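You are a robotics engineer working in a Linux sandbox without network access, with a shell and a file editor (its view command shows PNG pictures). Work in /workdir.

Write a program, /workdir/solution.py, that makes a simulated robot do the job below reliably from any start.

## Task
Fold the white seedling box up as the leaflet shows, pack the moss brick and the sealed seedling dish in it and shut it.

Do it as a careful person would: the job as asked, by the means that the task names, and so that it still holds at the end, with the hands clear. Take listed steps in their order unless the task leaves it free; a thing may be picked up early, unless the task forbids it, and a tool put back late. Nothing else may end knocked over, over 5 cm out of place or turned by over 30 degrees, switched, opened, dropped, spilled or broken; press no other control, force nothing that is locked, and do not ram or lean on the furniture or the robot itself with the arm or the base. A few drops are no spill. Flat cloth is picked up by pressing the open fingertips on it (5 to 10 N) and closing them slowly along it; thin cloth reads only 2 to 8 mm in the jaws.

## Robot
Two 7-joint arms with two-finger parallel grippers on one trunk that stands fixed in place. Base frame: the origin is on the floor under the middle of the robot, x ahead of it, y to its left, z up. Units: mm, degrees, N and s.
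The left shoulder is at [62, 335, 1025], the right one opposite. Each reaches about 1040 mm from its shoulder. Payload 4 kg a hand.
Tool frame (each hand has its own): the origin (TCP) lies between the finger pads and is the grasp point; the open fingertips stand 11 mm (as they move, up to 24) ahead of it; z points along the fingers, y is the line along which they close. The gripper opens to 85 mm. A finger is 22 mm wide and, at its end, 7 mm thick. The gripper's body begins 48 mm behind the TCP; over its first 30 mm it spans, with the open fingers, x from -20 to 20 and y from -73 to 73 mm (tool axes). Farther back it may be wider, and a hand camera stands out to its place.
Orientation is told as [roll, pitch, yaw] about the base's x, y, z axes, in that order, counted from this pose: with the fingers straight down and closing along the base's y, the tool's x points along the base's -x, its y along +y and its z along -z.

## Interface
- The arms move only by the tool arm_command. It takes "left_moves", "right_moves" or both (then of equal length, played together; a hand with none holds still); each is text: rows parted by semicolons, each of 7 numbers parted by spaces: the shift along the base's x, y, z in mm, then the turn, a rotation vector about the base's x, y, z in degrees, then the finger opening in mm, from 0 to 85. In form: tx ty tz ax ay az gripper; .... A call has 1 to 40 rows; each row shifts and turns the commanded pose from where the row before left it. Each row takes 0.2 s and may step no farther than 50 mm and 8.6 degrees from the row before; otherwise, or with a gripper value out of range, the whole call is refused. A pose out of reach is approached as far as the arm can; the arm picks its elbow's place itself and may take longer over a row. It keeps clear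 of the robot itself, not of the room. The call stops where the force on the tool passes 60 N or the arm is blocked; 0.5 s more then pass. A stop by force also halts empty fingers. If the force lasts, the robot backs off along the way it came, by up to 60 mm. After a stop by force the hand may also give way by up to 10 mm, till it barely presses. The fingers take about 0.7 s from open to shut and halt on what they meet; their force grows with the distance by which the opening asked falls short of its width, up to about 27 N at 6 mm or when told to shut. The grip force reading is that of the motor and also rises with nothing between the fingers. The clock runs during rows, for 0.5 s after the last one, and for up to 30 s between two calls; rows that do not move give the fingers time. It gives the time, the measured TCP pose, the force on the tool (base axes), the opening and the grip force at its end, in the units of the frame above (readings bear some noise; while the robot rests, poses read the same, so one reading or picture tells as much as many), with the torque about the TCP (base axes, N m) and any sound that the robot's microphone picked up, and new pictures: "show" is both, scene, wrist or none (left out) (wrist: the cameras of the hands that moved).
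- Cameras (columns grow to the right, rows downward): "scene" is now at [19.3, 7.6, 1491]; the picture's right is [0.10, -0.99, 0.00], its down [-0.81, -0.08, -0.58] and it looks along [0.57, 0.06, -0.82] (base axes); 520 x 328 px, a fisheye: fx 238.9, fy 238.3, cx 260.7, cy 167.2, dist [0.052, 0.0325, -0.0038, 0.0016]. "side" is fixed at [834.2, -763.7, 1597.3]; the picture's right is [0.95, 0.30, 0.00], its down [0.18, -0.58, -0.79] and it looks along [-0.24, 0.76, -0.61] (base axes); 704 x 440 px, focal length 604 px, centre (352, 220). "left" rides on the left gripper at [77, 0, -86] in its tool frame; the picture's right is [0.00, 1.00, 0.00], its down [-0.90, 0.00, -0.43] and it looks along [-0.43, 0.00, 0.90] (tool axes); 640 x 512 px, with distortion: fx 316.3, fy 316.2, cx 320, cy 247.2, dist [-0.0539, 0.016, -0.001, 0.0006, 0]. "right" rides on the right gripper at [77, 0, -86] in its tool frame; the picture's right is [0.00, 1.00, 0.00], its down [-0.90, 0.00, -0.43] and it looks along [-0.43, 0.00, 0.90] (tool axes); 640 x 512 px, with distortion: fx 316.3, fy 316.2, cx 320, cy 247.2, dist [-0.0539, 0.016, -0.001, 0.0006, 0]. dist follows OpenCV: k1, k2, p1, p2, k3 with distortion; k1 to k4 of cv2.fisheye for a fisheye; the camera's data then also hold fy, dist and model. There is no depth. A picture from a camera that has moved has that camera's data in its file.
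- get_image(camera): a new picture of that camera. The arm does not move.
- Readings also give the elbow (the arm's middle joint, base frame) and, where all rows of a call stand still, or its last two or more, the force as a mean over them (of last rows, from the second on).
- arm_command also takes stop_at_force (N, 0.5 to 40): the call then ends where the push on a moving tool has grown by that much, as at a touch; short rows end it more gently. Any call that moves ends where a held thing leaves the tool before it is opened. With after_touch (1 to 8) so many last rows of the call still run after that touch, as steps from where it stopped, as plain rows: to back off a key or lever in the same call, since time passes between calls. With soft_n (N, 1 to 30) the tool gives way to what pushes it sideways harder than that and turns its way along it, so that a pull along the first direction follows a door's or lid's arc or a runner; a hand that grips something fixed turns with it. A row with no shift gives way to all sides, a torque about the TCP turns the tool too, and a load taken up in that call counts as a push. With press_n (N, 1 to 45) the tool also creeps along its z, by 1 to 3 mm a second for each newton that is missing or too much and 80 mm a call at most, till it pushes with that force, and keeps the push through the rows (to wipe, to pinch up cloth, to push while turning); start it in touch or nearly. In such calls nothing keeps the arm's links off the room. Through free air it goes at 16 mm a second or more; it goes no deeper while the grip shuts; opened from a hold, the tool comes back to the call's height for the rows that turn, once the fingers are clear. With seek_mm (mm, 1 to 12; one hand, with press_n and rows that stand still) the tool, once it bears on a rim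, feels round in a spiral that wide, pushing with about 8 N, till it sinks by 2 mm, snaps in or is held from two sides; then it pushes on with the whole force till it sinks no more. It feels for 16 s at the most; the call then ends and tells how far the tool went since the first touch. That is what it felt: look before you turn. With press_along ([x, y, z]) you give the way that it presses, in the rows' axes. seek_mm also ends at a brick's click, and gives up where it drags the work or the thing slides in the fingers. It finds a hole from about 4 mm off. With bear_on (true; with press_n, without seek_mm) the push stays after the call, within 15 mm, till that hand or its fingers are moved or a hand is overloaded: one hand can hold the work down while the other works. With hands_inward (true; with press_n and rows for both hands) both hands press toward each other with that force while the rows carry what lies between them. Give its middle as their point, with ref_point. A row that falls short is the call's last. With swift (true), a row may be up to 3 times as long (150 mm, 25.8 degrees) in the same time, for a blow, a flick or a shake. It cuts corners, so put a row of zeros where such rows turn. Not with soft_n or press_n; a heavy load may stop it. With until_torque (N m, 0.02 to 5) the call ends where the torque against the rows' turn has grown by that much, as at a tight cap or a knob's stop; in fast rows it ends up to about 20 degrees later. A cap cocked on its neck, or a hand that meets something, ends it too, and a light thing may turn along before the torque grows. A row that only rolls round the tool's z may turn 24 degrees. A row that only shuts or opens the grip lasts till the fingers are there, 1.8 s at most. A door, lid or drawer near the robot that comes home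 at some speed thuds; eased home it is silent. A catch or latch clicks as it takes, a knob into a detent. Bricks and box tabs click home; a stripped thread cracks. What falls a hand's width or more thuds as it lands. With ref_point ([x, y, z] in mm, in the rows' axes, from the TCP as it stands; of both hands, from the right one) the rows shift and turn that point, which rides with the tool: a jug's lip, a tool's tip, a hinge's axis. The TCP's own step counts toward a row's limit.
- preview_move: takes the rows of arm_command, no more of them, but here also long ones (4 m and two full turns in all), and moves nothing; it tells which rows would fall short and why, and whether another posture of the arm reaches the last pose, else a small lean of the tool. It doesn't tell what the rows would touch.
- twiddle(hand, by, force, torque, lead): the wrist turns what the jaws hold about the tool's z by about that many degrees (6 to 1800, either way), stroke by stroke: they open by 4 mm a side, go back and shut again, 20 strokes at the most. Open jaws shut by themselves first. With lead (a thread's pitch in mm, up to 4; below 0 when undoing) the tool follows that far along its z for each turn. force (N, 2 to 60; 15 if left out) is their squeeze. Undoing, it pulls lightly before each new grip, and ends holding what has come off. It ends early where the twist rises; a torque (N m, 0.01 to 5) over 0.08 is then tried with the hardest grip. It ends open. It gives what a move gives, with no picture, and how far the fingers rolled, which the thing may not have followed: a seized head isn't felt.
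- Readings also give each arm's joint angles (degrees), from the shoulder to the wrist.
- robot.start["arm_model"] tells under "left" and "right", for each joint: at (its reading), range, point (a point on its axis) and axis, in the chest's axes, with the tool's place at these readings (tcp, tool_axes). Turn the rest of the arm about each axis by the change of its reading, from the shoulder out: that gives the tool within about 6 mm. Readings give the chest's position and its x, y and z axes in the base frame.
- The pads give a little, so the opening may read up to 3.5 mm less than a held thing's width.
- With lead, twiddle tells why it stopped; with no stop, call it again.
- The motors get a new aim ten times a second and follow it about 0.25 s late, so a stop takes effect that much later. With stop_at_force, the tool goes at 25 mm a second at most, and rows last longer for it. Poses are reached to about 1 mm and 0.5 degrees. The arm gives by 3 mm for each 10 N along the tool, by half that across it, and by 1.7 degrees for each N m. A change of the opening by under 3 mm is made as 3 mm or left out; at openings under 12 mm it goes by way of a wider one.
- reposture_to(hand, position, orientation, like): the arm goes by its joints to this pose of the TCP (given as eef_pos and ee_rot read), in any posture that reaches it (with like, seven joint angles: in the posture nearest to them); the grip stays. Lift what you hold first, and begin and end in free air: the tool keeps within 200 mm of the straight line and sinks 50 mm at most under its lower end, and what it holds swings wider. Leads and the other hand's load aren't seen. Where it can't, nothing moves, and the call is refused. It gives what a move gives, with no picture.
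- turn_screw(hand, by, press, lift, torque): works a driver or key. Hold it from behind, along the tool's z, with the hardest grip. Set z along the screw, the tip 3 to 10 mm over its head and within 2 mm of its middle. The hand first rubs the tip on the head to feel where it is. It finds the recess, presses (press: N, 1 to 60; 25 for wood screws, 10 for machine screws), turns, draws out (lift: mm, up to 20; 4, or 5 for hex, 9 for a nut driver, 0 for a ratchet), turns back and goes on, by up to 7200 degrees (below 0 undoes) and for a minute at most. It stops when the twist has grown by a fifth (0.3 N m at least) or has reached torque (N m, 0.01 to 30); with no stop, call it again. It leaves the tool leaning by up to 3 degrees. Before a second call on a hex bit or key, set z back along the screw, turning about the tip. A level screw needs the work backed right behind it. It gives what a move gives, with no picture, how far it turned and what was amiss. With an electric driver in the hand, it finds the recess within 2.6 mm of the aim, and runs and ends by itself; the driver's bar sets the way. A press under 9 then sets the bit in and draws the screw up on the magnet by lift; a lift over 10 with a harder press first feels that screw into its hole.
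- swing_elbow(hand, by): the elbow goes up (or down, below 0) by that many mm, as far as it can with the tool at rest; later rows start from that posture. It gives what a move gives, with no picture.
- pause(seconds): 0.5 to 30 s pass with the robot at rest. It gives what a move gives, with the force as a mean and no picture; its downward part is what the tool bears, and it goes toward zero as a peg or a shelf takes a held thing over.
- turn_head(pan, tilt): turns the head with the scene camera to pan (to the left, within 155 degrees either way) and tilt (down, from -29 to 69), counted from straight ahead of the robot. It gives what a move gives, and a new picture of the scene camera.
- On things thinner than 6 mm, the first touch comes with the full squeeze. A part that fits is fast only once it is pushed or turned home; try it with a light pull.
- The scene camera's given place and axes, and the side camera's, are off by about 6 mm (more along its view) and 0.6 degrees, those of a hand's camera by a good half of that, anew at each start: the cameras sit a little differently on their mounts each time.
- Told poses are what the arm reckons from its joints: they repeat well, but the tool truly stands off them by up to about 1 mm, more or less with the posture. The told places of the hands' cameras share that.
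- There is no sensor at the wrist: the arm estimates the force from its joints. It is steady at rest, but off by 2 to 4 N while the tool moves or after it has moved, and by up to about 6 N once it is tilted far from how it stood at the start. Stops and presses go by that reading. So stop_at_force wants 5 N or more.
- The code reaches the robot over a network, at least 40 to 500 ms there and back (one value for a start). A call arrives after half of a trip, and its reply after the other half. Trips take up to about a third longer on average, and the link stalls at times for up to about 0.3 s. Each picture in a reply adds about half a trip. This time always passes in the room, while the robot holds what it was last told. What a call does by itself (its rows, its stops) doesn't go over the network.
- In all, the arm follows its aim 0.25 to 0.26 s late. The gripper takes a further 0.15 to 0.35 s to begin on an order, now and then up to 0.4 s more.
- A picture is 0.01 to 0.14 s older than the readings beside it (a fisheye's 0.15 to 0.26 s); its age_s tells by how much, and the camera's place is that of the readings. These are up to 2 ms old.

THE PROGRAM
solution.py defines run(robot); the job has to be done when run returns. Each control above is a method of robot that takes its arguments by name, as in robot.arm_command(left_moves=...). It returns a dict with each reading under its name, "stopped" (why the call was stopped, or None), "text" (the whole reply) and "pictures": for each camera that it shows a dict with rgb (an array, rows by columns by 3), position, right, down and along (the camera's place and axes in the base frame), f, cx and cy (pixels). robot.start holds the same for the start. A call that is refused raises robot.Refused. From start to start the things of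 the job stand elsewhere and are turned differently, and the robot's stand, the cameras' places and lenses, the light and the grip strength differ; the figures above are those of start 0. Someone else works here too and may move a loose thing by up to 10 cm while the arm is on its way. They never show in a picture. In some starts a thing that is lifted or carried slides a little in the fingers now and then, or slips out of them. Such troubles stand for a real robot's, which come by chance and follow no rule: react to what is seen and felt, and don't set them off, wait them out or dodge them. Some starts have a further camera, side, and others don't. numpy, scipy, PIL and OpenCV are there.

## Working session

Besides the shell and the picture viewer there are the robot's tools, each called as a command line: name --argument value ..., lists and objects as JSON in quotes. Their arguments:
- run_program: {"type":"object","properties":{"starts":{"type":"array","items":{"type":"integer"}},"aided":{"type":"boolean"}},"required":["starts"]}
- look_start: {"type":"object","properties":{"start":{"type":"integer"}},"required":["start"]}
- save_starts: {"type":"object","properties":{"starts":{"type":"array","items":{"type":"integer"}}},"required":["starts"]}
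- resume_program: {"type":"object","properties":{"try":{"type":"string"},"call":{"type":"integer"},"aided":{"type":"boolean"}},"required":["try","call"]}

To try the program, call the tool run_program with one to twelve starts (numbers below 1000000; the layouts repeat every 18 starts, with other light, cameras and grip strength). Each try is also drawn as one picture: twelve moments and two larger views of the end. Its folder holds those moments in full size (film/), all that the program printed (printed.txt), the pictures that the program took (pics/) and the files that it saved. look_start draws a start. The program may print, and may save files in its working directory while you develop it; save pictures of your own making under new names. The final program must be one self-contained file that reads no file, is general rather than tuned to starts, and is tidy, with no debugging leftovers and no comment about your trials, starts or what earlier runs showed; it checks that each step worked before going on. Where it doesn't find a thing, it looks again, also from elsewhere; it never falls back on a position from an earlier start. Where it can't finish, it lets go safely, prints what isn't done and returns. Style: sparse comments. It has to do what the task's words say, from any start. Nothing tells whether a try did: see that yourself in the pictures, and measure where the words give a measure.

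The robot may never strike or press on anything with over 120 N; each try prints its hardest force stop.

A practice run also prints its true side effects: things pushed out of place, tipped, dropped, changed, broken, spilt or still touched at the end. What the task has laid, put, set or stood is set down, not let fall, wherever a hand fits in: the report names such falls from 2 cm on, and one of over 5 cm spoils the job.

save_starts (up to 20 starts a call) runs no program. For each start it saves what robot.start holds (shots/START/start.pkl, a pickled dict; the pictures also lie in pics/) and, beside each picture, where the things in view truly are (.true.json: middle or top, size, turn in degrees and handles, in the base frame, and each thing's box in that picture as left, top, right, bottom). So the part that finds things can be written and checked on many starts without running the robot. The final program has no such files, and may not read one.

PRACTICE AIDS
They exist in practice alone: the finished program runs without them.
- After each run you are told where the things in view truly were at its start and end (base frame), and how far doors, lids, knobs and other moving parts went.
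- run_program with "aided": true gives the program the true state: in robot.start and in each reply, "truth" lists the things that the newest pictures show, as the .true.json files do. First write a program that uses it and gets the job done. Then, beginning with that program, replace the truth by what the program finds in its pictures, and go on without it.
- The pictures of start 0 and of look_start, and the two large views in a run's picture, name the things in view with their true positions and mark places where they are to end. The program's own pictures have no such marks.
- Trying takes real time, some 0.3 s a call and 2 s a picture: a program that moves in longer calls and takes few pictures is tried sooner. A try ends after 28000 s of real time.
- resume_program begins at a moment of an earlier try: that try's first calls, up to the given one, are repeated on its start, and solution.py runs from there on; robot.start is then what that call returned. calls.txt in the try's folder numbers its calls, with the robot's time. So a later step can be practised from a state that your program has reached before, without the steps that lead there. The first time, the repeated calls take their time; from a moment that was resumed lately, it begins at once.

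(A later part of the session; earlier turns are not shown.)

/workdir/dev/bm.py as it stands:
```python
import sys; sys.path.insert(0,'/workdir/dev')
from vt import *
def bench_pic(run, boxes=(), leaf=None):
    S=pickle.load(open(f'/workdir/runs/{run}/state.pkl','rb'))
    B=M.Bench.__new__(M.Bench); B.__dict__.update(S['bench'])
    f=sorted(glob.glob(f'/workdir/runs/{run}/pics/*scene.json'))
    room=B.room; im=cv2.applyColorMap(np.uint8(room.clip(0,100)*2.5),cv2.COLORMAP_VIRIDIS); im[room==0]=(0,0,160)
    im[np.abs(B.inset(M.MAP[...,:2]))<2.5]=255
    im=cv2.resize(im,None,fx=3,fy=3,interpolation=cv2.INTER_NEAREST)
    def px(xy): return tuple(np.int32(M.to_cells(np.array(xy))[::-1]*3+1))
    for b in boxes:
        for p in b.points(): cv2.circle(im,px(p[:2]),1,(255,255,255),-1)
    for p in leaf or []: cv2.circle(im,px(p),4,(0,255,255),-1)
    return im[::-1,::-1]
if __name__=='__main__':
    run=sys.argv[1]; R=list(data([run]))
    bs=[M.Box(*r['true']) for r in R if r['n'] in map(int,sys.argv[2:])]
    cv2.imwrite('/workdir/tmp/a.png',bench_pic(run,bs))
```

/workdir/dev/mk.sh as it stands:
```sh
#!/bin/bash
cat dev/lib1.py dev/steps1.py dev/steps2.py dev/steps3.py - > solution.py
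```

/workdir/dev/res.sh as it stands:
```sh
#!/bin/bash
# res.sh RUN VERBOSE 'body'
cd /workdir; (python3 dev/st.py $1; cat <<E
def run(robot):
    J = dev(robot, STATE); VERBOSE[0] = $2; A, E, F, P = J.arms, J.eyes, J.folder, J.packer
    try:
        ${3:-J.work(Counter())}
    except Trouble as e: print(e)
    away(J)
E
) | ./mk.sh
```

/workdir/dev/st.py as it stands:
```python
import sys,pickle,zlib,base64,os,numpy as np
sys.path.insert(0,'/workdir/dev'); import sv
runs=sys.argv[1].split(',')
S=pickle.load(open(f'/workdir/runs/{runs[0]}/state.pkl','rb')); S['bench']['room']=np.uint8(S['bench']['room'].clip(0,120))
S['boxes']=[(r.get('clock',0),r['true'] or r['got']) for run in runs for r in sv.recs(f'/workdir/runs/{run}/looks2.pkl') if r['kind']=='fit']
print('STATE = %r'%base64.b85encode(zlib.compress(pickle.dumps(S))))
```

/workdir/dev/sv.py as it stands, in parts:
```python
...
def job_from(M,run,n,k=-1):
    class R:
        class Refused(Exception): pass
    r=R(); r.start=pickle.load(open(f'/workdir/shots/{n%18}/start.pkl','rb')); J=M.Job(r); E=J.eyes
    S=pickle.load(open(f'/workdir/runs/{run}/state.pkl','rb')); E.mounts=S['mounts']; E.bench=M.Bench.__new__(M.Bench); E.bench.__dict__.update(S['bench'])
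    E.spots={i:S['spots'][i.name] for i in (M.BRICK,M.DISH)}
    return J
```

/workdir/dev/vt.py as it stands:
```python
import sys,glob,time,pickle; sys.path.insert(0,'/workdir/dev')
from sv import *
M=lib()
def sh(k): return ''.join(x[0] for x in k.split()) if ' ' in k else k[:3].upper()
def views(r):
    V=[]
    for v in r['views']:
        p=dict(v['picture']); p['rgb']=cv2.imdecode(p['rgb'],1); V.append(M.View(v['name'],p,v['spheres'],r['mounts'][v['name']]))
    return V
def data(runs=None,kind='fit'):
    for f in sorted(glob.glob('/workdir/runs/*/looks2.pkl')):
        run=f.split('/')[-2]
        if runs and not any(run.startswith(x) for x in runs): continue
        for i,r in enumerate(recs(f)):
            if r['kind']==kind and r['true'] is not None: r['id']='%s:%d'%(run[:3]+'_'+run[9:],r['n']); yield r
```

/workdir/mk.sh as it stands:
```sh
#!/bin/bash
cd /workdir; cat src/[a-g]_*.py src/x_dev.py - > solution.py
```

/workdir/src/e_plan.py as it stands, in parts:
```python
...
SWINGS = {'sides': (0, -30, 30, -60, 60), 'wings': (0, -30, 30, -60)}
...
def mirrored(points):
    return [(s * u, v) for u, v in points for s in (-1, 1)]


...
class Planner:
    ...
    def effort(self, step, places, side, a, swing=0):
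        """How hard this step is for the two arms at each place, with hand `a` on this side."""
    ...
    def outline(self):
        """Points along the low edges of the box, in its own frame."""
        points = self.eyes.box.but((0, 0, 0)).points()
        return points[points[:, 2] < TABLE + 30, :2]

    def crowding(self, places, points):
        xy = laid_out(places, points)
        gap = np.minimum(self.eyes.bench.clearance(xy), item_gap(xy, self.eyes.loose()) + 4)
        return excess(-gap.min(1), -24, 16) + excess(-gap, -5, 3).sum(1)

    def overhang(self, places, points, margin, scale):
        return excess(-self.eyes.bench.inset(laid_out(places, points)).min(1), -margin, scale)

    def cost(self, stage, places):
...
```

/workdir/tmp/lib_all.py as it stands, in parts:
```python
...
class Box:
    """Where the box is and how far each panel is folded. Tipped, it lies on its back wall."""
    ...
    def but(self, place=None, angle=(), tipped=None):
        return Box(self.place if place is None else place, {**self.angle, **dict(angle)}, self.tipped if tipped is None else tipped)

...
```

run_program --starts '[75,44,45,46]' --aided true

```text
start 75: the program ran to its end; ended at 653 s after 306 calls; force stops 0; side effects: none; picture: runs/162_start75/film.png
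truly, at the start (base frame, mm): white seedling box middle [434.0, 136.0, 741.0], turned -75.0 degrees; moss brick middle [615.0, -51.0, 748.0], turned -32.0 degrees; white seedling box inside top [436.0, 136.0, 743.0], turned -75.0 degrees; sealed seedling dish middle [743.0, 52.0, 748.0], turned -26.0 degrees; red vent plug middle [693.0, -134.0, 750.0], turned 135.0 degrees; white seedling box right side middle [462.0, 32.0, 741.0], turned to 0.0 degrees (shut 90.0, open 0.0); white seedling box right back ear middle [545.0, 55.0, 741.0], turned to 0.0 degrees (shut 90.0, open 0.0); red vent plug middle [739.0, -180.0, 750.0], turned 135.0 degrees; white seedling box right front ear middle [376.0, 9.0, 741.0], turned to -0.0 degrees (shut 90.0, open 0.0); white seedling box left back ear middle [490.0, 261.0, 741.0], turned to 0.0 degrees (shut 90.0, open 0.0); white seedling box left side middle [406.0, 239.0, 741.0], turned to 0.0 degrees (shut 90.0, open 0.0); orange float middle [760.0, -258.0, 773.0], turned 135.0 degrees; white seedling box left lid wing middle [574.0, 274.0, 741.0], turned to 0.0 degrees (shut 90.0, open 0.0); white seedling box right lid wing middle [625.0, 87.0, 741.0], turned to 0.0 degrees (shut 90.0, open 0.0); white seedling box left front ear middle [320.0, 216.0, 741.0], turned to -0.0 degrees (shut 90.0, open 0.0); white seedling box back wall middle [518.0, 158.0, 741.0], turned to -0.0 degrees (shut 90.0, open 0.0)
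truly, at the end (base frame, mm): white seedling box middle [427.0, 88.0, 741.0], turned -50.0 degrees; moss brick middle [410.0, 111.0, 751.0], turned -49.0 degrees; white seedling box inside top [428.0, 89.0, 743.0], turned -50.0 degrees; sealed seedling dish middle [452.0, 60.0, 751.0], turned -56.0 degrees; white seedling box left back ear middle [434.0, 177.0, 761.0], turned to 89.4 degrees (shut 90.0, open 0.0); white seedling box left lid wing middle [378.0, 152.0, 768.0], turned to 98.5 degrees (shut 90.0, open 0.0); white seedling box left side middle [371.0, 154.0, 762.0], turned to 91.6 degrees (shut 90.0, open 0.0); white seedling box back wall middle [478.0, 132.0, 762.0], turned to 86.9 degrees (shut 90.0, open 0.0); white seedling box lid middle [432.0, 93.0, 783.0], turned to 92.7 degrees (shut 90.0, open 0.0); box leaflet middle [764.0, 398.0, 873.0], turned -49.0 degrees; white seedling box left front ear middle [339.0, 93.0, 761.0], turned to 89.5 degrees (shut 90.0, open 0.0); white seedling box right back ear middle [516.0, 81.0, 762.0], turned to 89.3 degrees (shut 90.0, open 0.0); white seedling box wall top middle [378.0, 47.0, 782.0], turned to 91.0 degrees (shut 90.0, open 0.0); white seedling box lid flap middle [384.0, 52.0, 767.0], turned to 86.5 degrees (shut 90.0, open 0.0); white seedling box inner wall middle [381.0, 50.0, 762.0], turned to 88.0 degrees (shut 90.0, open 0.0)
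truly, parts that move: white seedling box right side turns from 90 (shut) to 0 (open) degrees: 0 at the start, 0 to 159.6 on the way, 90.4 at the end; white seedling box right back ear turns from 90 (shut) to 0 (open) degrees: 0 at the start, -75.4 to 114.9 on the way, 89.3 at the end; white seedling box right front ear turns from 90 (shut) to 0 (open) degrees: -0 at the start, -75.5 to 107.4 on the way, 89.5 at the end; white seedling box left back ear turns from 90 (shut) to 0 (open) degrees: 0 at the start, -78.1 to 111.3 on the way, 89.4 at the end; white seedling box left side turns from 90 (shut) to 0 (open) degrees: 0 at the start, 0 to 160.4 on the way, 91.6 at the end; white seedling box left lid wing turns from 90 (shut) to 0 (open) degrees: 0 at the start, 0 to 172 on the way, 98.5 at the end; white seedling box right lid wing turns from 90 (shut) to 0 (open) degrees: 0 at the start, 0 to 172 on the way, 97.9 at the end; white seedling box left front ear turns from 90 (shut) to 0 (open) degrees: -0 at the start, -78.1 to 109.7 on the way, 89.5 at the end
survey [433.8 135.3 -74.9] [-0.2 -0.7  0.1] [-1. -1.] [-1.  0.]
18 fold_side r
  34 @434,135,-75 rbe -42 rfe -42 rs 94
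46 fold_side l
  62 @492,153,-80 lbe -44 lfe -44 ls 94 rs 91
62 fold_ears r
  79 @493,151,-80 rbe 87 rfe 87
79 fold_ears l
  96 @495,156,-80 lbe 87 lfe 87 ls 92
96 raise_front r
  114 FRO 36 INN 28 TOP 3
114 roll_front r
  STOP 124 stopped in row 25 (right hand): the held thing left the tool; the commanded pose is now th
  !! 137 heard: click, click
  144 @496,154,-80 FRO 89 INN 86 lfe 90 rfe 90 TOP 93
156 raise_back r
  170 @430,89,-75 BAC 34
170 fold_wing r
  186 rw 98
186 fold_wing l
  202 lw 99
202 fold_flap r
  218 @432,87,-74 FLA 44
218 set_tray_down r
236 pack 
   right 144.0 129.41656534877276 -10
   239 moss brick [614.  -50.5 148. ] 0.85 off [-1.   0.5] 0 z 8
   254 moss brick [413.9 113.6 130. ] 0.67 off [-0.1  0.6] 0 z 11
254 pack 
   left 340.0 -50.37542475088853 -10
   257 seedling dish [743.5  50.5   0. ] 0.75 off [ 0.5 -1.5] 26 z 8
   272 seedling dish [454.5  61.2   0. ] 0.34 off [-1.5 -0.8] 57 z 11
272 shut_lid r
  299 @427,88,-50 BAC 87 FLA 86 lbe 89 LID 93 rbe 89
The box is folded, packed and shut.

start 44: the program ran to its end; ended at 746 s after 315 calls; force stops 0; side effects: none; picture: runs/162_start44/film.png
truly, at the start (base frame, mm): white seedling box middle [419.0, 98.0, 741.0], turned -78.0 degrees; moss brick middle [743.0, 23.0, 748.0], turned -45.0 degrees; white seedling box inside top [420.0, 98.0, 743.0], turned -78.0 degrees; sealed seedling dish middle [652.0, -47.0, 748.0], turned -108.0 degrees; white seedling box left back ear middle [481.0, 220.0, 741.0], turned to 0.0 degrees (shut 90.0, open 0.0); white seedling box left lid wing middle [566.0, 229.0, 741.0], turned to 0.0 degrees (shut 90.0, open 0.0); white seedling box left side middle [396.0, 202.0, 741.0], turned to 0.0 degrees (shut 90.0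, open 0.0); white seedling box back wall middle [504.0, 116.0, 741.0], turned to -0.0 degrees (shut 90.0, open 0.0); white seedling box lid middle [584.0, 133.0, 741.0], turned to -0.0 degrees (shut 90.0, open 0.0); white seedling box right back ear middle [526.0, 12.0, 741.0], turned to 0.0 degrees (shut 90.0, open 0.0); white seedling box right side middle [441.0, -7.0, 741.0], turned to 0.0 degrees (shut 90.0, open 0.0); red vent plug middle [693.0, -205.0, 750.0], turned 135.0 degrees; white seedling box left front ear middle [309.0, 183.0, 741.0], turned to -0.0 degrees (shut 90.0, open 0.0); white seedling box lid flap middle [660.0, 150.0, 741.0], turned to 0.0 degrees (shut 90.0, open 0.0); white seedling box right lid wing middle [607.0, 39.0, 741.0], turned to 0.0 degrees (shut 90.0, open 0.0); white seedling box right front ear middle [354.0, -26.0, 741.0], turned to -0.0 degrees (shut 90.0, open 0.0)
truly, at the end (base frame, mm): white seedling box middle [427.0, 88.0, 741.0], turned -49.0 degrees; moss brick middle [411.0, 111.0, 751.0], turned -49.0 degrees; white seedling box inside top [429.0, 89.0, 743.0], turned -49.0 degrees; sealed seedling dish middle [455.0, 61.0, 751.0], turned -97.0 degrees; white seedling box left back ear middle [434.0, 177.0, 761.0], turned to 89.4 degrees (shut 90.0, open 0.0); white seedling box left lid wing middle [378.0, 151.0, 768.0], turned to 98.8 degrees (shut 90.0, open 0.0); white seedling box left side middle [371.0, 152.0, 762.0], turned to 91.6 degrees (shut 90.0, open 0.0); white seedling box back wall middle [478.0, 133.0, 762.0], turned to 86.9 degrees (shut 90.0, open 0.0); white seedling box lid middle [433.0, 93.0, 783.0], turned to 92.9 degrees (shut 90.0, open 0.0); box leaflet middle [761.0, 365.0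, 873.0], turned -45.0 degrees; white seedling box left front ear middle [340.0, 91.0, 761.0], turned to 89.5 degrees (shut 90.0, open 0.0); white seedling box right back ear middle [516.0, 83.0, 762.0], turned to 89.3 degrees (shut 90.0, open 0.0); white seedling box wall top middle [380.0, 46.0, 782.0], turned to 90.7 degrees (shut 90.0, open 0.0); white seedling box lid flap middle [386.0, 51.0, 767.0], turned to 86.3 degrees (shut 90.0, open 0.0); white seedling box inner wall middle [382.0, 49.0, 762.0], turned to 88.3 degrees (shut 90.0, open 0.0)
truly, parts that move: white seedling box left back ear turns from 90 (shut) to 0 (open) degrees: 0 at the start, -78.4 to 113.6 on the way, 89.4 at the end; white seedling box left lid wing turns from 90 (shut) to 0 (open) degrees: 0 at the start, 0 to 172 on the way, 98.8 at the end; white seedling box left side turns from 90 (shut) to 0 (open) degrees: 0 at the start, 0 to 160.5 on the way, 91.6 at the end; white seedling box back wall turns from 90 (shut) to 0 (open) degrees: -0 at the start, -0.4 to 90.6 on the way, 86.9 at the end; white seedling box lid turns from 90 (shut) to 0 (open) degrees: -0 at the start, -0.1 to 92.9 on the way, 92.9 at the end; white seedling box right back ear turns from 90 (shut) to 0 (open) degrees: 0 at the start, -77.8 to 111.4 on the way, 89.3 at the end; white seedling box right side turns from 90 (shut) to 0 (open) degrees: 0 at the start, 0 to 160.3 on the way, 90.7 at the end; white seedling box left front ear turns from 90 (shut) to 0 (open) degrees: -0 at the start, -78.5 to 110.3 on the way, 89.5 at the end
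survey [419.3  97.9 -77.7] [ 0.3 -0.1  0.3] [-5.  1.] [-2.  3.]
18 fold_side r
  34 @419,97,-78 rbe -44 rfe -44 rs 95
46 fold_side l
  63 @499,42,-45 lbe -44 lfe -44 ls 95 rs 92
63 fold_ears r
  80 @502,39,-45 rbe 87 rfe 87
80 fold_ears l
  97 @502,41,-45 lbe 87 lfe 87 ls 92
97 raise_front r
  115 FRO 38 INN 27 TOP 2
115 roll_front r
  STOP 125 stopped in row 25 (right hand): the held thing left the tool; the commanded pose is now th
  !! 147 heard: click, click
  155 @505,37,-45 FRO 89 INN 86 lfe 90 rfe 90 TOP 93
167 raise_back r
  181 @428,88,-75 BAC 34
181 fold_wing r
  197 rw 99
197 fold_wing l
  213 lw 99
213 fold_flap r
  229 FLA 45
229 set_tray_down r
247 pack 
   left 312.0 -50.76461354155481 -20
   250 moss brick [744.  24. 136.] 0.78 off [1. 1.] 1 z 8
   265 moss brick [414.7 113.3 130. ] 0.58 off [0.7 1.3] 1 z 11
265 pack 
   right 300.0 -50.42230829882101 0
   268 seedling dish [653.5 -47.5   0. ] 0.57 off [ 1.5 -0.5] -72 z 8
   283 seedling dish [458.6  61.6   0. ] 0.30 off [1.6 0.6] -82 z 11
283 shut_lid r
  309 @427,88,-49 BAC 87 FLA 86 lbe 89 LID 93 rbe 89
The box is folded, packed and shut.

start 45: the program ran to its end; ended at 767 s after 326 calls; force stops 0; side effects: none; picture: runs/162_start45/film.png
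truly, at the start (base frame, mm): white seedling box middle [417.0, 98.0, 741.0], turned -89.0 degrees; moss brick middle [580.0, -98.0, 748.0], turned 123.0 degrees; white seedling box inside top [419.0, 98.0, 743.0], turned -89.0 degrees; sealed seedling dish middle [346.0, -93.0, 748.0], turned 104.0 degrees; clear dome middle [555.0, -340.0, 790.0], turned -90.0 degrees; white seedling box right back ear middle [505.0, -8.0, 741.0], turned to 0.0 degrees (shut 90.0, open 0.0); red vent plug middle [395.0, -285.0, 750.0], turned 90.0 degrees; white seedling box right lid wing middle [590.0, 3.0, 741.0], turned to 0.0 degrees (shut 90.0, open 0.0); white seedling box right side middle [418.0, -9.0, 741.0], turned to 0.0 degrees (shut 90.0, open 0.0); white seedling box left side middle [415.0, 205.0, 741.0], turned to 0.0 degrees (shut 90.0, open 0.0); white seedling box left back ear middle [502.0, 206.0, 741.0], turned to 0.0 degrees (shut 90.0, open 0.0); white seedling box left front ear middle [326.0, 204.0, 741.0], turned to -0.0 degrees (shut 90.0, open 0.0); red vent plug middle [395.0, -350.0, 750.0], turned 90.0 degrees; white seedling box back wall middle [504.0, 99.0, 741.0], turned to -0.0 degrees (shut 90.0, open 0.0); white seedling box front wall middle [330.0, 97.0, 741.0], turned to -0.0 degrees (shut 90.0, open 0.0); white seedling box wall top middle [306.0, 96.0, 741.0], turned to -0.0 degrees (shut 90.0, open 0.0)
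truly, at the end (base frame, mm): white seedling box middle [417.0, 90.0, 741.0], turned -49.0 degrees; moss brick middle [399.0, 112.0, 751.0], turned 132.0 degrees; white seedling box inside top [418.0, 91.0, 743.0], turned -49.0 degrees; sealed seedling dish middle [445.0, 62.0, 751.0], turned 96.0 degrees; orange float middle [355.0, -420.0, 773.0], turned 90.0 degrees; black gauge tube middle [425.0, -420.0, 762.0], turned 90.0 degrees; red vent plug middle [395.0, -350.0, 750.0], turned 90.0 degrees; clear dome middle [555.0, -340.0, 790.0], turned -90.0 degrees; red vent plug middle [395.0, -285.0, 750.0], turned 90.0 degrees; white seedling box left back ear middle [423.0, 179.0, 761.0], turned to 89.4 degrees (shut 90.0, open 0.0); green water tray middle [475.0, -590.0, 757.0], turned -90.0 degrees; white seedling box left lid wing middle [367.0, 153.0, 768.0], turned to 98.4 degrees (shut 90.0, open 0.0); white seedling box left side middle [360.0, 154.0, 762.0], turned to 91.7 degrees (shut 90.0, open 0.0); white seedling box back wall middle [467.0, 135.0, 762.0], turned to 86.9 degrees (shut 90.0, open 0.0); white seedling box lid middle [422.0, 95.0, 783.0], turned to 92.7 degrees (shut 90.0, open 0.0); white seedling box left front ear middle [329.0, 93.0, 761.0], turned to 89.5 degrees (shut 90.0, open 0.0)
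truly, parts that move: white seedling box right back ear turns from 90 (shut) to 0 (open) degrees: 0 at the start, -75.1 to 110.6 on the way, 89.3 at the end; white seedling box right lid wing turns from 90 (shut) to 0 (open) degrees: 0 at the start, 0 to 172 on the way, 98.2 at the end; white seedling box right side turns from 90 (shut) to 0 (open) degrees: 0 at the start, 0 to 159.5 on the way, 90.6 at the end; white seedling box left side turns from 90 (shut) to 0 (open) degrees: 0 at the start, 0 to 160.3 on the way, 91.7 at the end; white seedling box left back ear turns from 90 (shut) to 0 (open) degrees: 0 at the start, -77.8 to 116.1 on the way, 89.4 at the end; white seedling box left front ear turns from 90 (shut) to 0 (open) degrees: -0 at the start, -77.8 to 109.2 on the way, 89.5 at the end; white seedling box back wall turns from 90 (shut) to 0 (open) degrees: -0 at the start, -0.3 to 90.6 on the way, 86.9 at the end; white seedling box front wall turns from 90 (shut) to 0 (open) degrees: -0 at the start, -0.1 to 90.8 on the way, 89.3 at the end
survey [416.8  97.9 -89. ] [-0.2 -0.1 -0. ] [-2.  2.] [0. 1.]
  29 @453,134,-89 
29 fold_side l
  45 lbe -44 lfe -44 ls 95
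69 fold_side r
  86 @484,76,-45 rbe -42 rfe -42 rs 94
86 fold_ears r
  103 @486,73,-45 rbe 87 rfe 86
103 fold_ears l
  120 @486,77,-45 lbe 87 lfe 86 ls 92
120 raise_front r
  138 FRO 36 INN 28 rs 91
138 roll_front r
  !! 157 heard: click, click
  164 FRO 89 INN 86 lfe 90 rfe 90 TOP 93
176 raise_back r
  190 @419,88,-64 BAC 34
190 fold_wing r
  206 rw 99
206 fold_wing l
  222 lw 99
222 fold_flap r
  238 @421,89,-64 FLA 45
238 set_tray_down r
256 pack 
   right 300.0 -49.29792881727616 0
   259 moss brick [581.  -97.5 122. ] 0.75 off [1.  0.5] -1 z 8
   274 moss brick [403.3 113.9 132. ] 0.56 off [0.3 1.9] 1 z 11
274 pack 
   left 320.0 -49.553551867474425 0
   277 seedling dish [346. -93.   0.] 0.59 off [0. 0.] 76 z 8
   292 seedling dish [447.8  60.6   0. ] 0.25 off [-0.2 -0.4] 86 z 11
292 shut_lid r
  319 @417,90,-49 BAC 87 FLA 86 INN 89 lbe 89 LID 93 rbe 89
The box is folded, packed and shut.

start 46: the program ran to its end; ended at 1288 s after 478 calls; force stops 1, the hardest at 60 N; side effects: none; picture: runs/162_start46/film.png
truly, at the start (base frame, mm): white seedling box middle [423.0, 139.0, 741.0], turned -52.0 degrees; moss brick middle [631.0, 66.0, 748.0], turned 148.0 degrees; white seedling box inside top [424.0, 141.0, 743.0], turned -52.0 degrees; sealed seedling dish middle [501.0, -56.0, 748.0], turned -82.0 degrees; red vent plug middle [693.0, -134.0, 750.0], turned 135.0 degrees; white seedling box right front ear middle [419.0, 1.0, 741.0], turned to -0.0 degrees (shut 90.0, open 0.0); white seedling box right side middle [489.0, 55.0, 741.0], turned to 0.0 degrees (shut 90.0, open 0.0); white seedling box left back ear middle [426.0, 277.0, 741.0], turned to 0.0 degrees (shut 90.0, open 0.0); white seedling box left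 lid wing middle [499.0, 322.0, 741.0], turned to 0.0 degrees (shut 90.0, open 0.0); red vent plug middle [739.0, -180.0, 750.0], turned 135.0 degrees; white seedling box right back ear middle [557.0, 109.0, 741.0], turned to 0.0 degrees (shut 90.0, open 0.0); white seedling box back wall middle [492.0, 193.0, 741.0], turned to -0.0 degrees (shut 90.0, open 0.0); white seedling box lid middle [557.0, 244.0, 741.0], turned to -0.0 degrees (shut 90.0, open 0.0); white seedling box left side middle [357.0, 224.0, 741.0], turned to 0.0 degrees (shut 90.0, open 0.0); white seedling box lid flap middle [618.0, 291.0, 741.0], turned to 0.0 degrees (shut 90.0, open 0.0); orange float middle [760.0, -258.0, 773.0], turned 135.0 degrees
truly, at the end (base frame, mm): white seedling box middle [411.0, 178.0, 741.0], turned -35.0 degrees; moss brick middle [633.0, 63.0, 748.0], turned 116.0 degrees; white seedling box inside top [412.0, 180.0, 743.0], turned -35.0 degrees; sealed seedling dish middle [585.0, -95.0, 748.0], turned -69.0 degrees; white seedling box lid flap middle [529.0, 349.0, 846.0], turned to 45.4 degrees (shut 90.0, open 0.0); white seedling box left lid wing middle [429.0, 344.0, 811.0], turned to 99.3 degrees (shut 90.0, open 0.0); white seedling box lid middle [498.0, 304.0, 797.0], turned to -0.2 degrees (shut 90.0, open 0.0); white seedling box right lid wing middle [560.0, 254.0, 811.0], turned to 99.2 degrees (shut 90.0, open 0.0); white seedling box left back ear middle [396.0, 267.0, 761.0], turned to 86.8 degrees (shut 90.0, open 0.0); white seedling box back wall middle [459.0, 247.0, 753.0], turned to 33.0 degrees (shut 90.0, open 0.0); white seedling box left side middle [340.0, 227.0, 762.0], turned to 91.4 degrees (shut 90.0, open 0.0); white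 seedling box right back ear middle [499.0, 196.0, 761.0], turned to 86.9 degrees (shut 90.0, open 0.0); white seedling box wall top middle [375.0, 126.0, 782.0], turned to 92.1 degrees (shut 90.0, open 0.0); white seedling box left front ear middle [326.0, 160.0, 761.0], turned to 89.5 degrees (shut 90.0, open 0.0); white seedling box inner wall middle [377.0, 129.0, 762.0], turned to 86.9 degrees (shut 90.0, open 0.0); white seedling box front wall middle [373.0, 123.0, 762.0], turned to 89.3 degrees (shut 90.0, open 0.0)
truly, parts that move: white seedling box right front ear turns from 90 (shut) to 0 (open) degrees: -0 at the start, -76.5 to 109.9 on the way, 89.5 at the end; white seedling box right side turns from 90 (shut) to 0 (open) degrees: 0 at the start, 0 to 159.9 on the way, 91.4 at the end; white seedling box left back ear turns from 90 (shut) to 0 (open) degrees: 0 at the start, -78.4 to 112.2 on the way, 86.8 at the end; white seedling box left lid wing turns from 90 (shut) to 0 (open) degrees: 0 at the start, 0 to 172 on the way, 99.3 at the end; white seedling box right back ear turns from 90 (shut) to 0 (open) degrees: 0 at the start, -76.5 to 113.3 on the way, 86.9 at the end; white seedling box back wall turns from 90 (shut) to 0 (open) degrees: -0 at the start, -0.3 to 49.7 on the way, 33 at the end; white seedling box lid turns from 90 (shut) to 0 (open) degrees: -0 at the start, -0.2 to 1.2 on the way, -0.2 at the end; white seedling box left side turns from 90 (shut) to 0 (open) degrees: 0 at the start, 0 to 160.5 on the way, 91.4 at the end
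ear has caught
  STOP 81 stopped in row 2 (left hand): the held thing left the tool; the commanded pose is now the 
  94 @494,204,-83 rbe -34
106 fold_ears r
Setback: an ear has caught
  STOP 126 stopped in row 2 (left hand): the held thing left the tool; the commanded pose is now the 
  139 @499,201,-78 rbe 5
163 fold_ears r
  STOP 171 stopped in row 6 (right hand): the force on the tool passed its limit at 60 N (the reading
Setback: stopped in row 6 (right hand): the force on the tool passed its limit at 60 N (the readings are from after the stop); the commanded pose is now the measured one
  187 @540,200,-95 rs 92
187 fold_ears r
Setback: an ear has caught
  STOP 207 stopped in row 2 (left hand): the held thing left the tool; the commanded pose is now the 
  MOVED 210 box leaflet [3. 8. 0.]
  220 @548,199,-90 rs 94
244 fold_ears r
  261 @471,229,-85 rbe 87 rfe 87 rs 92
261 fold_ears l
  278 @474,235,-85 lbe 87 lfe 86 ls 92
278 raise_front r
  296 FRO 32 INN 32 TOP 2
296 roll_front r
  !! 316 heard: click, click
  322 FRO 89 INN 86 lfe 90 rfe 90 TOP 93
334 raise_back r
  348 @370,40,-35 BAC 34
348 fold_wing r
  364 rw 99
364 fold_wing l
  381 lw 99
381 fold_flap r
  397 @373,39,-34 FLA 45
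397 set_tray_down r
415 pack 
   left 324.0 -34.94696323408587 0
  !! 418 left hand out of reach, approached as far as the arm can: row 17 (row 17: joint 1 at its end (1 is at the shoulder); short by 25.0 mm and 7.0 degrees)
Setback: a pose is out of reach
  !! 422 left hand out of reach, approached as far as the arm can: row 1 (row 1: joint 1 at its end (1 is at the shoulder); short by 10.0 mm and 1.0 degrees)
  436 @399,88,-35 
436 pack 
   left 324.0 -35.10910630216807 0
  !! 438 left hand out of reach, approached as far as the arm can: row 17 (row 17: joint 1 at its end (1 is at the shoulder); short by 26.0 mm and 8.0 degrees)
Setback: a pose is out of reach
  !! 442 left hand out of reach, approached as far as the arm can: row 1 (row 1: joint 1 at its end (1 is at the shoulder); short by 10.0 mm and 1.0 degrees)
468 pack 
   left 324.0 -34.7261089558383 0
  !! 470 left hand out of reach, approached as far as the arm can: row 16 (row 16: joint 1 at its end (1 is at the shoulder); short by 3.0 mm and 1.0 degrees)
Setback: a pose is out of reach
  !! 474 left hand out of reach, approached as far as the arm can: row 1 (row 1: joint 1 at its end (1 is at the shoulder); short by 14.0 mm and 0.0 degrees)
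Not done: pack the moss brick, pack the seedling dish, shut the lid
```

```bash
cd /workdir; head -22 runs/162_start46/printed.txt | cut -c1-150; cat > tmp/p4.py <<'E'
import sys; sys.path.insert(0,'/workdir/dev')
from vt import *
from bm import bench_pic
R=list(data(['162_start46']))
last=None
for r in R:
    pl=r['true'][0]
    if last is None or np.abs(pl-last).max()>3: print(r['n'],pl,end='; ')
    last=pl
bs=[M.Box(*R[0]['true'])]+[M.Box(*r['true']) for r in R if r['n'] in (62,63,348)]
a=bench_pic('162_start46',bs,[(631,66),(501,-56)]); 
cv2.imwrite('/workdir/tmp/a.png',cv2.resize(a,None,fx=.7,fy=.7))
E
python3 tmp/p4.py; ls runs/162_start46/film
```

```text
survey [423.5 139.7 -52.2] [ 0.5  0.7 -0.2] [-1. -2.] [-3.  0.]
17 fold_side r
  33 @423,139,-52 rbe -43 rfe -43 rs 94
45 fold_side l
  61 @492,204,-85 lbe -44 lfe -44 ls 95
61 fold_ears r
Setback: an ear has caught
  STOP 81 stopped in row 2 (left hand): the held thing left the tool; the commanded pose is now the 
  94 @494,204,-83 rbe -34
106 fold_ears r
Setback: an ear has caught
  STOP 126 stopped in row 2 (left hand): the held thing left the tool; the commanded pose is now the 
  139 @499,201,-78 rbe 5
163 fold_ears r
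  STOP 171 stopped in row 6 (right hand): the force on the tool passed its limit at 60 N (the reading
Setback: stopped in row 6 (right hand): the force on the tool passed its limit at 60 N (the readings are from after the stop); the commanded pose is n
  187 @540,200,-95 rs 92
187 fold_ears r
Setback: an ear has caught
  STOP 207 stopped in row 2 (left hand): the held thing left the tool; the commanded pose is now the 
  MOVED 210 box leaflet [3. 8. 0.]
  220 @548,199,-90 rs 94
20 [423. 139. -52.]; 45 [490. 201. -85.]; 106 [490. 200. -85.]; 139 [499. 201. -78.]; 151 [499. 191. -85.]; 163 [540. 201. -95.]; 220 [548. 199. -90.]; 232 [541. 201. -95.]; 244 [469. 231. -85.]; 268 [473. 233. -85.]; 334 [371.  40. -35.]; 415 [399.  88. -35.]; 468 [411. 178. -35.]; 00_0s.png
01_44s.png
02_88s.png
03_150s.png
04_213s.png
05_277s.png
06_402s.png
07_519s.png
08_713s.png
09_989s.png
10_1100s.png
11_1288s.png
```

View /workdir/tmp/a.png

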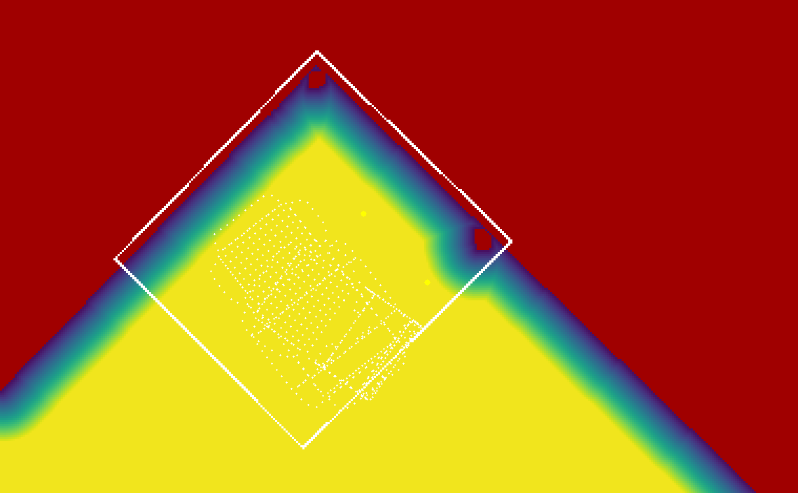

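```bash
cd /workdir; cat > tmp/p3.py <<'E'
import sys; sys.path.insert(0,'/workdir/dev')
from vt import *
J=job_from(M,'162_start46',46); E=J.eyes; P=J.planner
print(E.spots.values())
E.box=M.Box((423,139,-52)).but(angle={'right side':94,'right front ear':-42,'right back ear':-42})
grid = np.mgrid[280:620:10, -340:340:10, -140:-10:5].reshape(3, -1).T.astype(float)
def parts(pl,st=M.TRAY):
    pl=np.array([pl],float)
    print(pl[0],'tot',P.cost(st,pl),'props',P.overhang(pl,M.mirrored(st.props),22,18),'crowd',P.crowding(pl,np.vstack([M.mirrored(st.sweep),P.outline()])),*[(s,np.min([[P.effort(s,pl,a,a,w) for a in M.SIDE] for w in M.SWINGS.get(s,[0])],0).ravel()) for s in st.steps])
for k in (0,1):
  c=P.cost(M.TRAY,grid)
  for yaw in range(-100,-20,10):
    k=np.flatnonzero(grid[:,2]==yaw); parts(grid[k[c[k].argmin()]])
  parts((490,200,-85)); E.spots={}; print()
E
python3 tmp/p3.py
```

```text
dict_values([array([630.,  64., 144.]), array([498., -56.,   0.])])
[ 520.  230. -100.] tot [9.87] props [0.] crowd [0.72] ('sides', array([5.23, 0.79])) ('front', array([  1.46, 215.08])) ('roll', array([  2.46, 169.85]))
[500. 210. -90.] tot [3.82] props [0.] crowd [0.88] ('sides', array([1.17, 0.02])) ('front', array([  1.21, 191.4 ])) ('roll', array([  0.56, 157.14]))
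[480. 190. -80.] tot [3.97] props [0.] crowd [0.95] ('sides', array([0.3 , 0.67])) ('front', array([  1.76, 158.18])) ('roll', array([  0.59, 134.79]))
[460. 160. -70.] tot [6.89] props [0.] crowd [0.97] ('sides', array([0.02, 3.14])) ('front', array([ 2.2 , 99.86])) ('roll', array([ 0.59, 86.91]))
[450. 210. -60.] tot [8.25] props [0.] crowd [0.26] ('sides', array([1.22, 4.43])) ('front', array([  1.52, 232.33])) ('roll', array([  2.05, 214.69]))
[450. 180. -50.] tot [8.46] props [0.] crowd [0.04] ('sides', array([5.02, 5.02])) ('front', array([  0.35, 183.35])) ('roll', array([  3.05, 171.27]))
[430. 150. -40.] tot [10.04] props [0.] crowd [0.47] ('sides', array([3.42, 5.28])) ('front', array([ 0.12, 95.12])) ('roll', array([ 4.06, 90.62]))
[410. 130. -30.] tot [10.29] props [0.24] crowd [1.36] ('sides', array([3.9 , 5.05])) ('front', array([ 0.43, 46.94])) ('roll', array([ 2.71, 43.93]))
[490. 200. -85.] tot [3.56] props [0.] crowd [0.93] ('sides', array([0.65, 0.04])) ('front', array([  1.43, 175.87])) ('roll', array([  0.54, 147.24]))

[ 560.  170. -100.] tot [4.48] props [0.] crowd [0.21] ('sides', array([2.71, 0.38])) ('front', array([  0.61, 195.74])) ('roll', array([  0.96, 154.49]))
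[540. 140. -90.] tot [0.91] props [0.] crowd [0.] ('sides', array([0.56, 0.  ])) ('front', array([  0.04, 148.94])) ('roll', array([  0.31, 119.93]))
[530. 140. -80.] tot [0.89] props [0.] crowd [0.] ('sides', array([0.15, 0.27])) ('front', array([  0.05, 174.55])) ('roll', array([  0.57, 149.11]))
[510.  70. -70.] tot [1.87] props [0.] crowd [0.] ('sides', array([0.6 , 1.13])) ('front', array([ 0.14, 54.75])) ('roll', array([ 0.6 , 45.08]))
[470.  80. -60.] tot [5.39] props [0.01] crowd [0.] ('sides', array([0.02, 3.16])) ('front', array([ 0.76, 30.2 ])) ('roll', array([ 1.02, 25.15]))
[510.  80. -50.] tot [4.87] props [0.] crowd [0.] ('sides', array([4.13, 4.36])) ('front', array([ 0.05, 97.55])) ('roll', array([ 0.43, 90.9 ]))
[490.  40. -40.] tot [5.71] props [0.75] crowd [0.] ('sides', array([1.74, 0.3 ])) ('front', array([ 0.64, 28.11])) ('roll', array([ 2.09, 24.64]))
[430.  90. -30.] tot [6.15] props [1.62] crowd [0.] ('sides', array([1.55, 1.99])) ('front', array([ 0.72, 24.19])) ('roll', array([ 1.31, 20.95]))
[490. 200. -85.] tot [2.62] props [0.] crowd [0.] ('sides', array([0.65, 0.04])) ('front', array([  1.43, 175.87])) ('roll', array([  0.54, 147.24]))
```

View /workdir/runs/162_start46/film/04_213s.png

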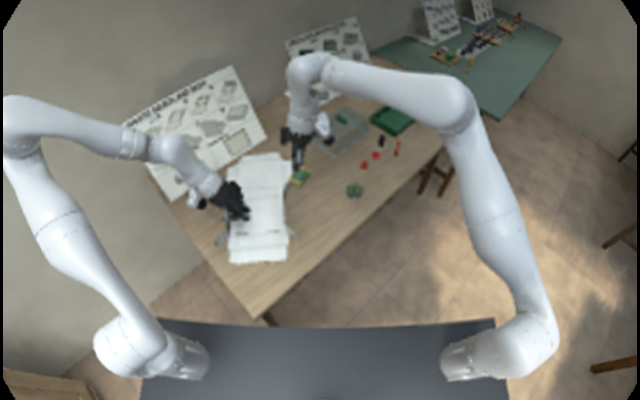

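```bash
cd /workdir; dev/res.sh 162_start46 0 'print(A.joints("left"), A.linkage["left"].range.T, A.linkage["left"].swivel(A.joints("left")), A.aim["left"].p, tool_angles(A.aim["left"].R)); g = P.grasp(BRICK, (630, 64), 324, 0, 90); print(A.linkage["left"].posture(g.p, g.R)); R = A.route("left", g, 170)
        for q in R:
            print(q.p, tool_angles(q.R)); A.move("left", q); print("   ", A.joints("left"), A.linkage["left"].swivel(A.joints("left")))'; sed -n '410,419p' runs/162_start46/calls.txt | tr '\n' ' '
```

```text
410 1078.4 s arm_command 411 1084.2 s arm_command 412 1086.1 s arm_command 413 1087.5 s arm_command 414 1087.7 s get_image 415 1088.0 s get_image 416 1095.6 s arm_command 417 1099.7 s reposture_to 418 1104.2 s arm_command 419 1105.6 s arm_command 
```

resume_program --try "runs/162_start46" --call 417 --aided true

```text
start 46: the program ran to its end; ended at 1112 s after 7 calls; force stops 1, the hardest at 60 N; side effects: none; picture: runs/163_start46/film.png
truly, at the start (base frame, mm): white seedling box middle [423.0, 139.0, 741.0], turned -52.0 degrees; moss brick middle [631.0, 66.0, 748.0], turned 148.0 degrees; white seedling box inside top [424.0, 141.0, 743.0], turned -52.0 degrees; sealed seedling dish middle [501.0, -56.0, 748.0], turned -82.0 degrees; red vent plug middle [693.0, -134.0, 750.0], turned 135.0 degrees; white seedling box right front ear middle [419.0, 1.0, 741.0], turned to -0.0 degrees (shut 90.0, open 0.0); white seedling box right side middle [489.0, 55.0, 741.0], turned to 0.0 degrees (shut 90.0, open 0.0); white seedling box left back ear middle [426.0, 277.0, 741.0], turned to 0.0 degrees (shut 90.0, open 0.0); white seedling box left lid wing middle [499.0, 322.0, 741.0], turned to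 0.0 degrees (shut 90.0, open 0.0); red vent plug middle [739.0, -180.0, 750.0], turned 135.0 degrees; white seedling box right back ear middle [557.0, 109.0, 741.0], turned to 0.0 degrees (shut 90.0, open 0.0); white seedling box back wall middle [492.0, 193.0, 741.0], turned to -0.0 degrees (shut 90.0, open 0.0); white seedling box lid middle [557.0, 244.0, 741.0], turned to -0.0 degrees (shut 90.0, open 0.0); white seedling box left side middle [357.0, 224.0, 741.0], turned to 0.0 degrees (shut 90.0, open 0.0); white seedling box lid flap middle [618.0, 291.0, 741.0], turned to 0.0 degrees (shut 90.0, open 0.0); orange float middle [760.0, -258.0, 773.0], turned 135.0 degrees
truly, at the end (base frame, mm): white seedling box middle [399.0, 88.0, 741.0], turned -35.0 degrees; moss brick middle [633.0, 63.0, 748.0], turned 116.0 degrees; white seedling box inside top [400.0, 90.0, 743.0], turned -35.0 degrees; sealed seedling dish middle [585.0, -95.0, 748.0], turned -69.0 degrees; white seedling box right lid wing middle [549.0, 163.0, 811.0], turned to 99.2 degrees (shut 90.0, open 0.0); white seedling box lid flap middle [518.0, 258.0, 847.0], turned to 45.4 degrees (shut 90.0, open 0.0); white seedling box right back ear middle [488.0, 105.0, 761.0], turned to 87.0 degrees (shut 90.0, open 0.0); white seedling box lid middle [487.0, 214.0, 797.0], turned to -0.2 degrees (shut 90.0, open 0.0); white seedling box right side middle [470.0, 39.0, 762.0], turned to 91.5 degrees (shut 90.0, open 0.0); white seedling box back wall middle [447.0, 157.0, 753.0], turned to 33.2 degrees (shut 90.0, open 0.0); white seedling box right front ear middle [413.0, 2.0, 761.0], turned to 89.5 degrees (shut 90.0, open 0.0); white seedling box left lid wing middle [418.0, 254.0, 811.0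], turned to 99.3 degrees (shut 90.0, open 0.0); red vent plug middle [693.0, -134.0, 750.0], turned 135.0 degrees; white seedling box wall top middle [363.0, 36.0, 782.0], turned to 92.1 degrees (shut 90.0, open 0.0); white seedling box left back ear middle [385.0, 177.0, 761.0], turned to 86.8 degrees (shut 90.0, open 0.0); white seedling box inner wall middle [365.0, 39.0, 762.0], turned to 86.9 degrees (shut 90.0, open 0.0)
truly, parts that move: white seedling box right front ear turns from 90 (shut) to 0 (open) degrees: -0 at the start, -76.5 to 109.9 on the way, 89.5 at the end; white seedling box right side turns from 90 (shut) to 0 (open) degrees: 0 at the start, 0 to 159.9 on the way, 91.5 at the end; white seedling box left back ear turns from 90 (shut) to 0 (open) degrees: 0 at the start, -78.4 to 112.2 on the way, 86.8 at the end; white seedling box left lid wing turns from 90 (shut) to 0 (open) degrees: 0 at the start, 0 to 172 on the way, 99.3 at the end; white seedling box right back ear turns from 90 (shut) to 0 (open) degrees: 0 at the start, -76.5 to 113.3 on the way, 87 at the end; white seedling box back wall turns from 90 (shut) to 0 (open) degrees: -0 at the start, -0.3 to 49.7 on the way, 33.2 at the end; white seedling box lid turns from 90 (shut) to 0 (open) degrees: -0 at the start, -0.2 to 1.2 on the way, -0.2 at the end; white seedling box left side turns from 90 (shut) to 0 (open) degrees: 0 at the start, 0 to 160.5 on the way, 91.4 at the end
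[100.3 -24.6 100.5  97.7  10.5  78.1 -86. ] [[-175. -126. -175.    2. -175. -117. -175.]
 [ 175.  126.  175.  145.  175.  117.  175.]] 32.047677454415066 [ 410.3  392.5 1050.2] [84.9  0.1 13.9]
(array([ 630. ,   64. , 1165.9]), array([ 407.6,  265.5, 1259.8]), np.float64(639.7030873430003), np.float64(-6.186342826516612))
[ 410.3  392.5 1050.2] [84.9  0.1 13.9]
    [100.3 -24.6 100.5  97.7  10.5  78.1 -86. ] 32.047677454415066
[ 465.2  310.4 1021.2] [54.6  0.1 10.4]
    [122.9 -32.1 102.1  95.7  22.3  74.6 -78.2] 39.3612483158802
[520.1 228.2 992.1] [24.4  0.   6.9]
    [144.4 -42.1 104.9  88.1  35.1  77.1 -65.3] 47.66126469781409
[575.1 146.1 963. ] [-5.8  0.   3.5]
    [163.1 -52.6 106.9  74.6  47.   83.8 -44.7] 55.45625206228512
[630.  64. 934.] [-36.  -0.  -0.]
  !! 6 left hand out of reach, approached as far as the arm can: row 4 (row 4: joint 1 at its end (1 is at the shoulder); short by 26.0 mm and 8.0 degrees)
a pose is out of reach
```

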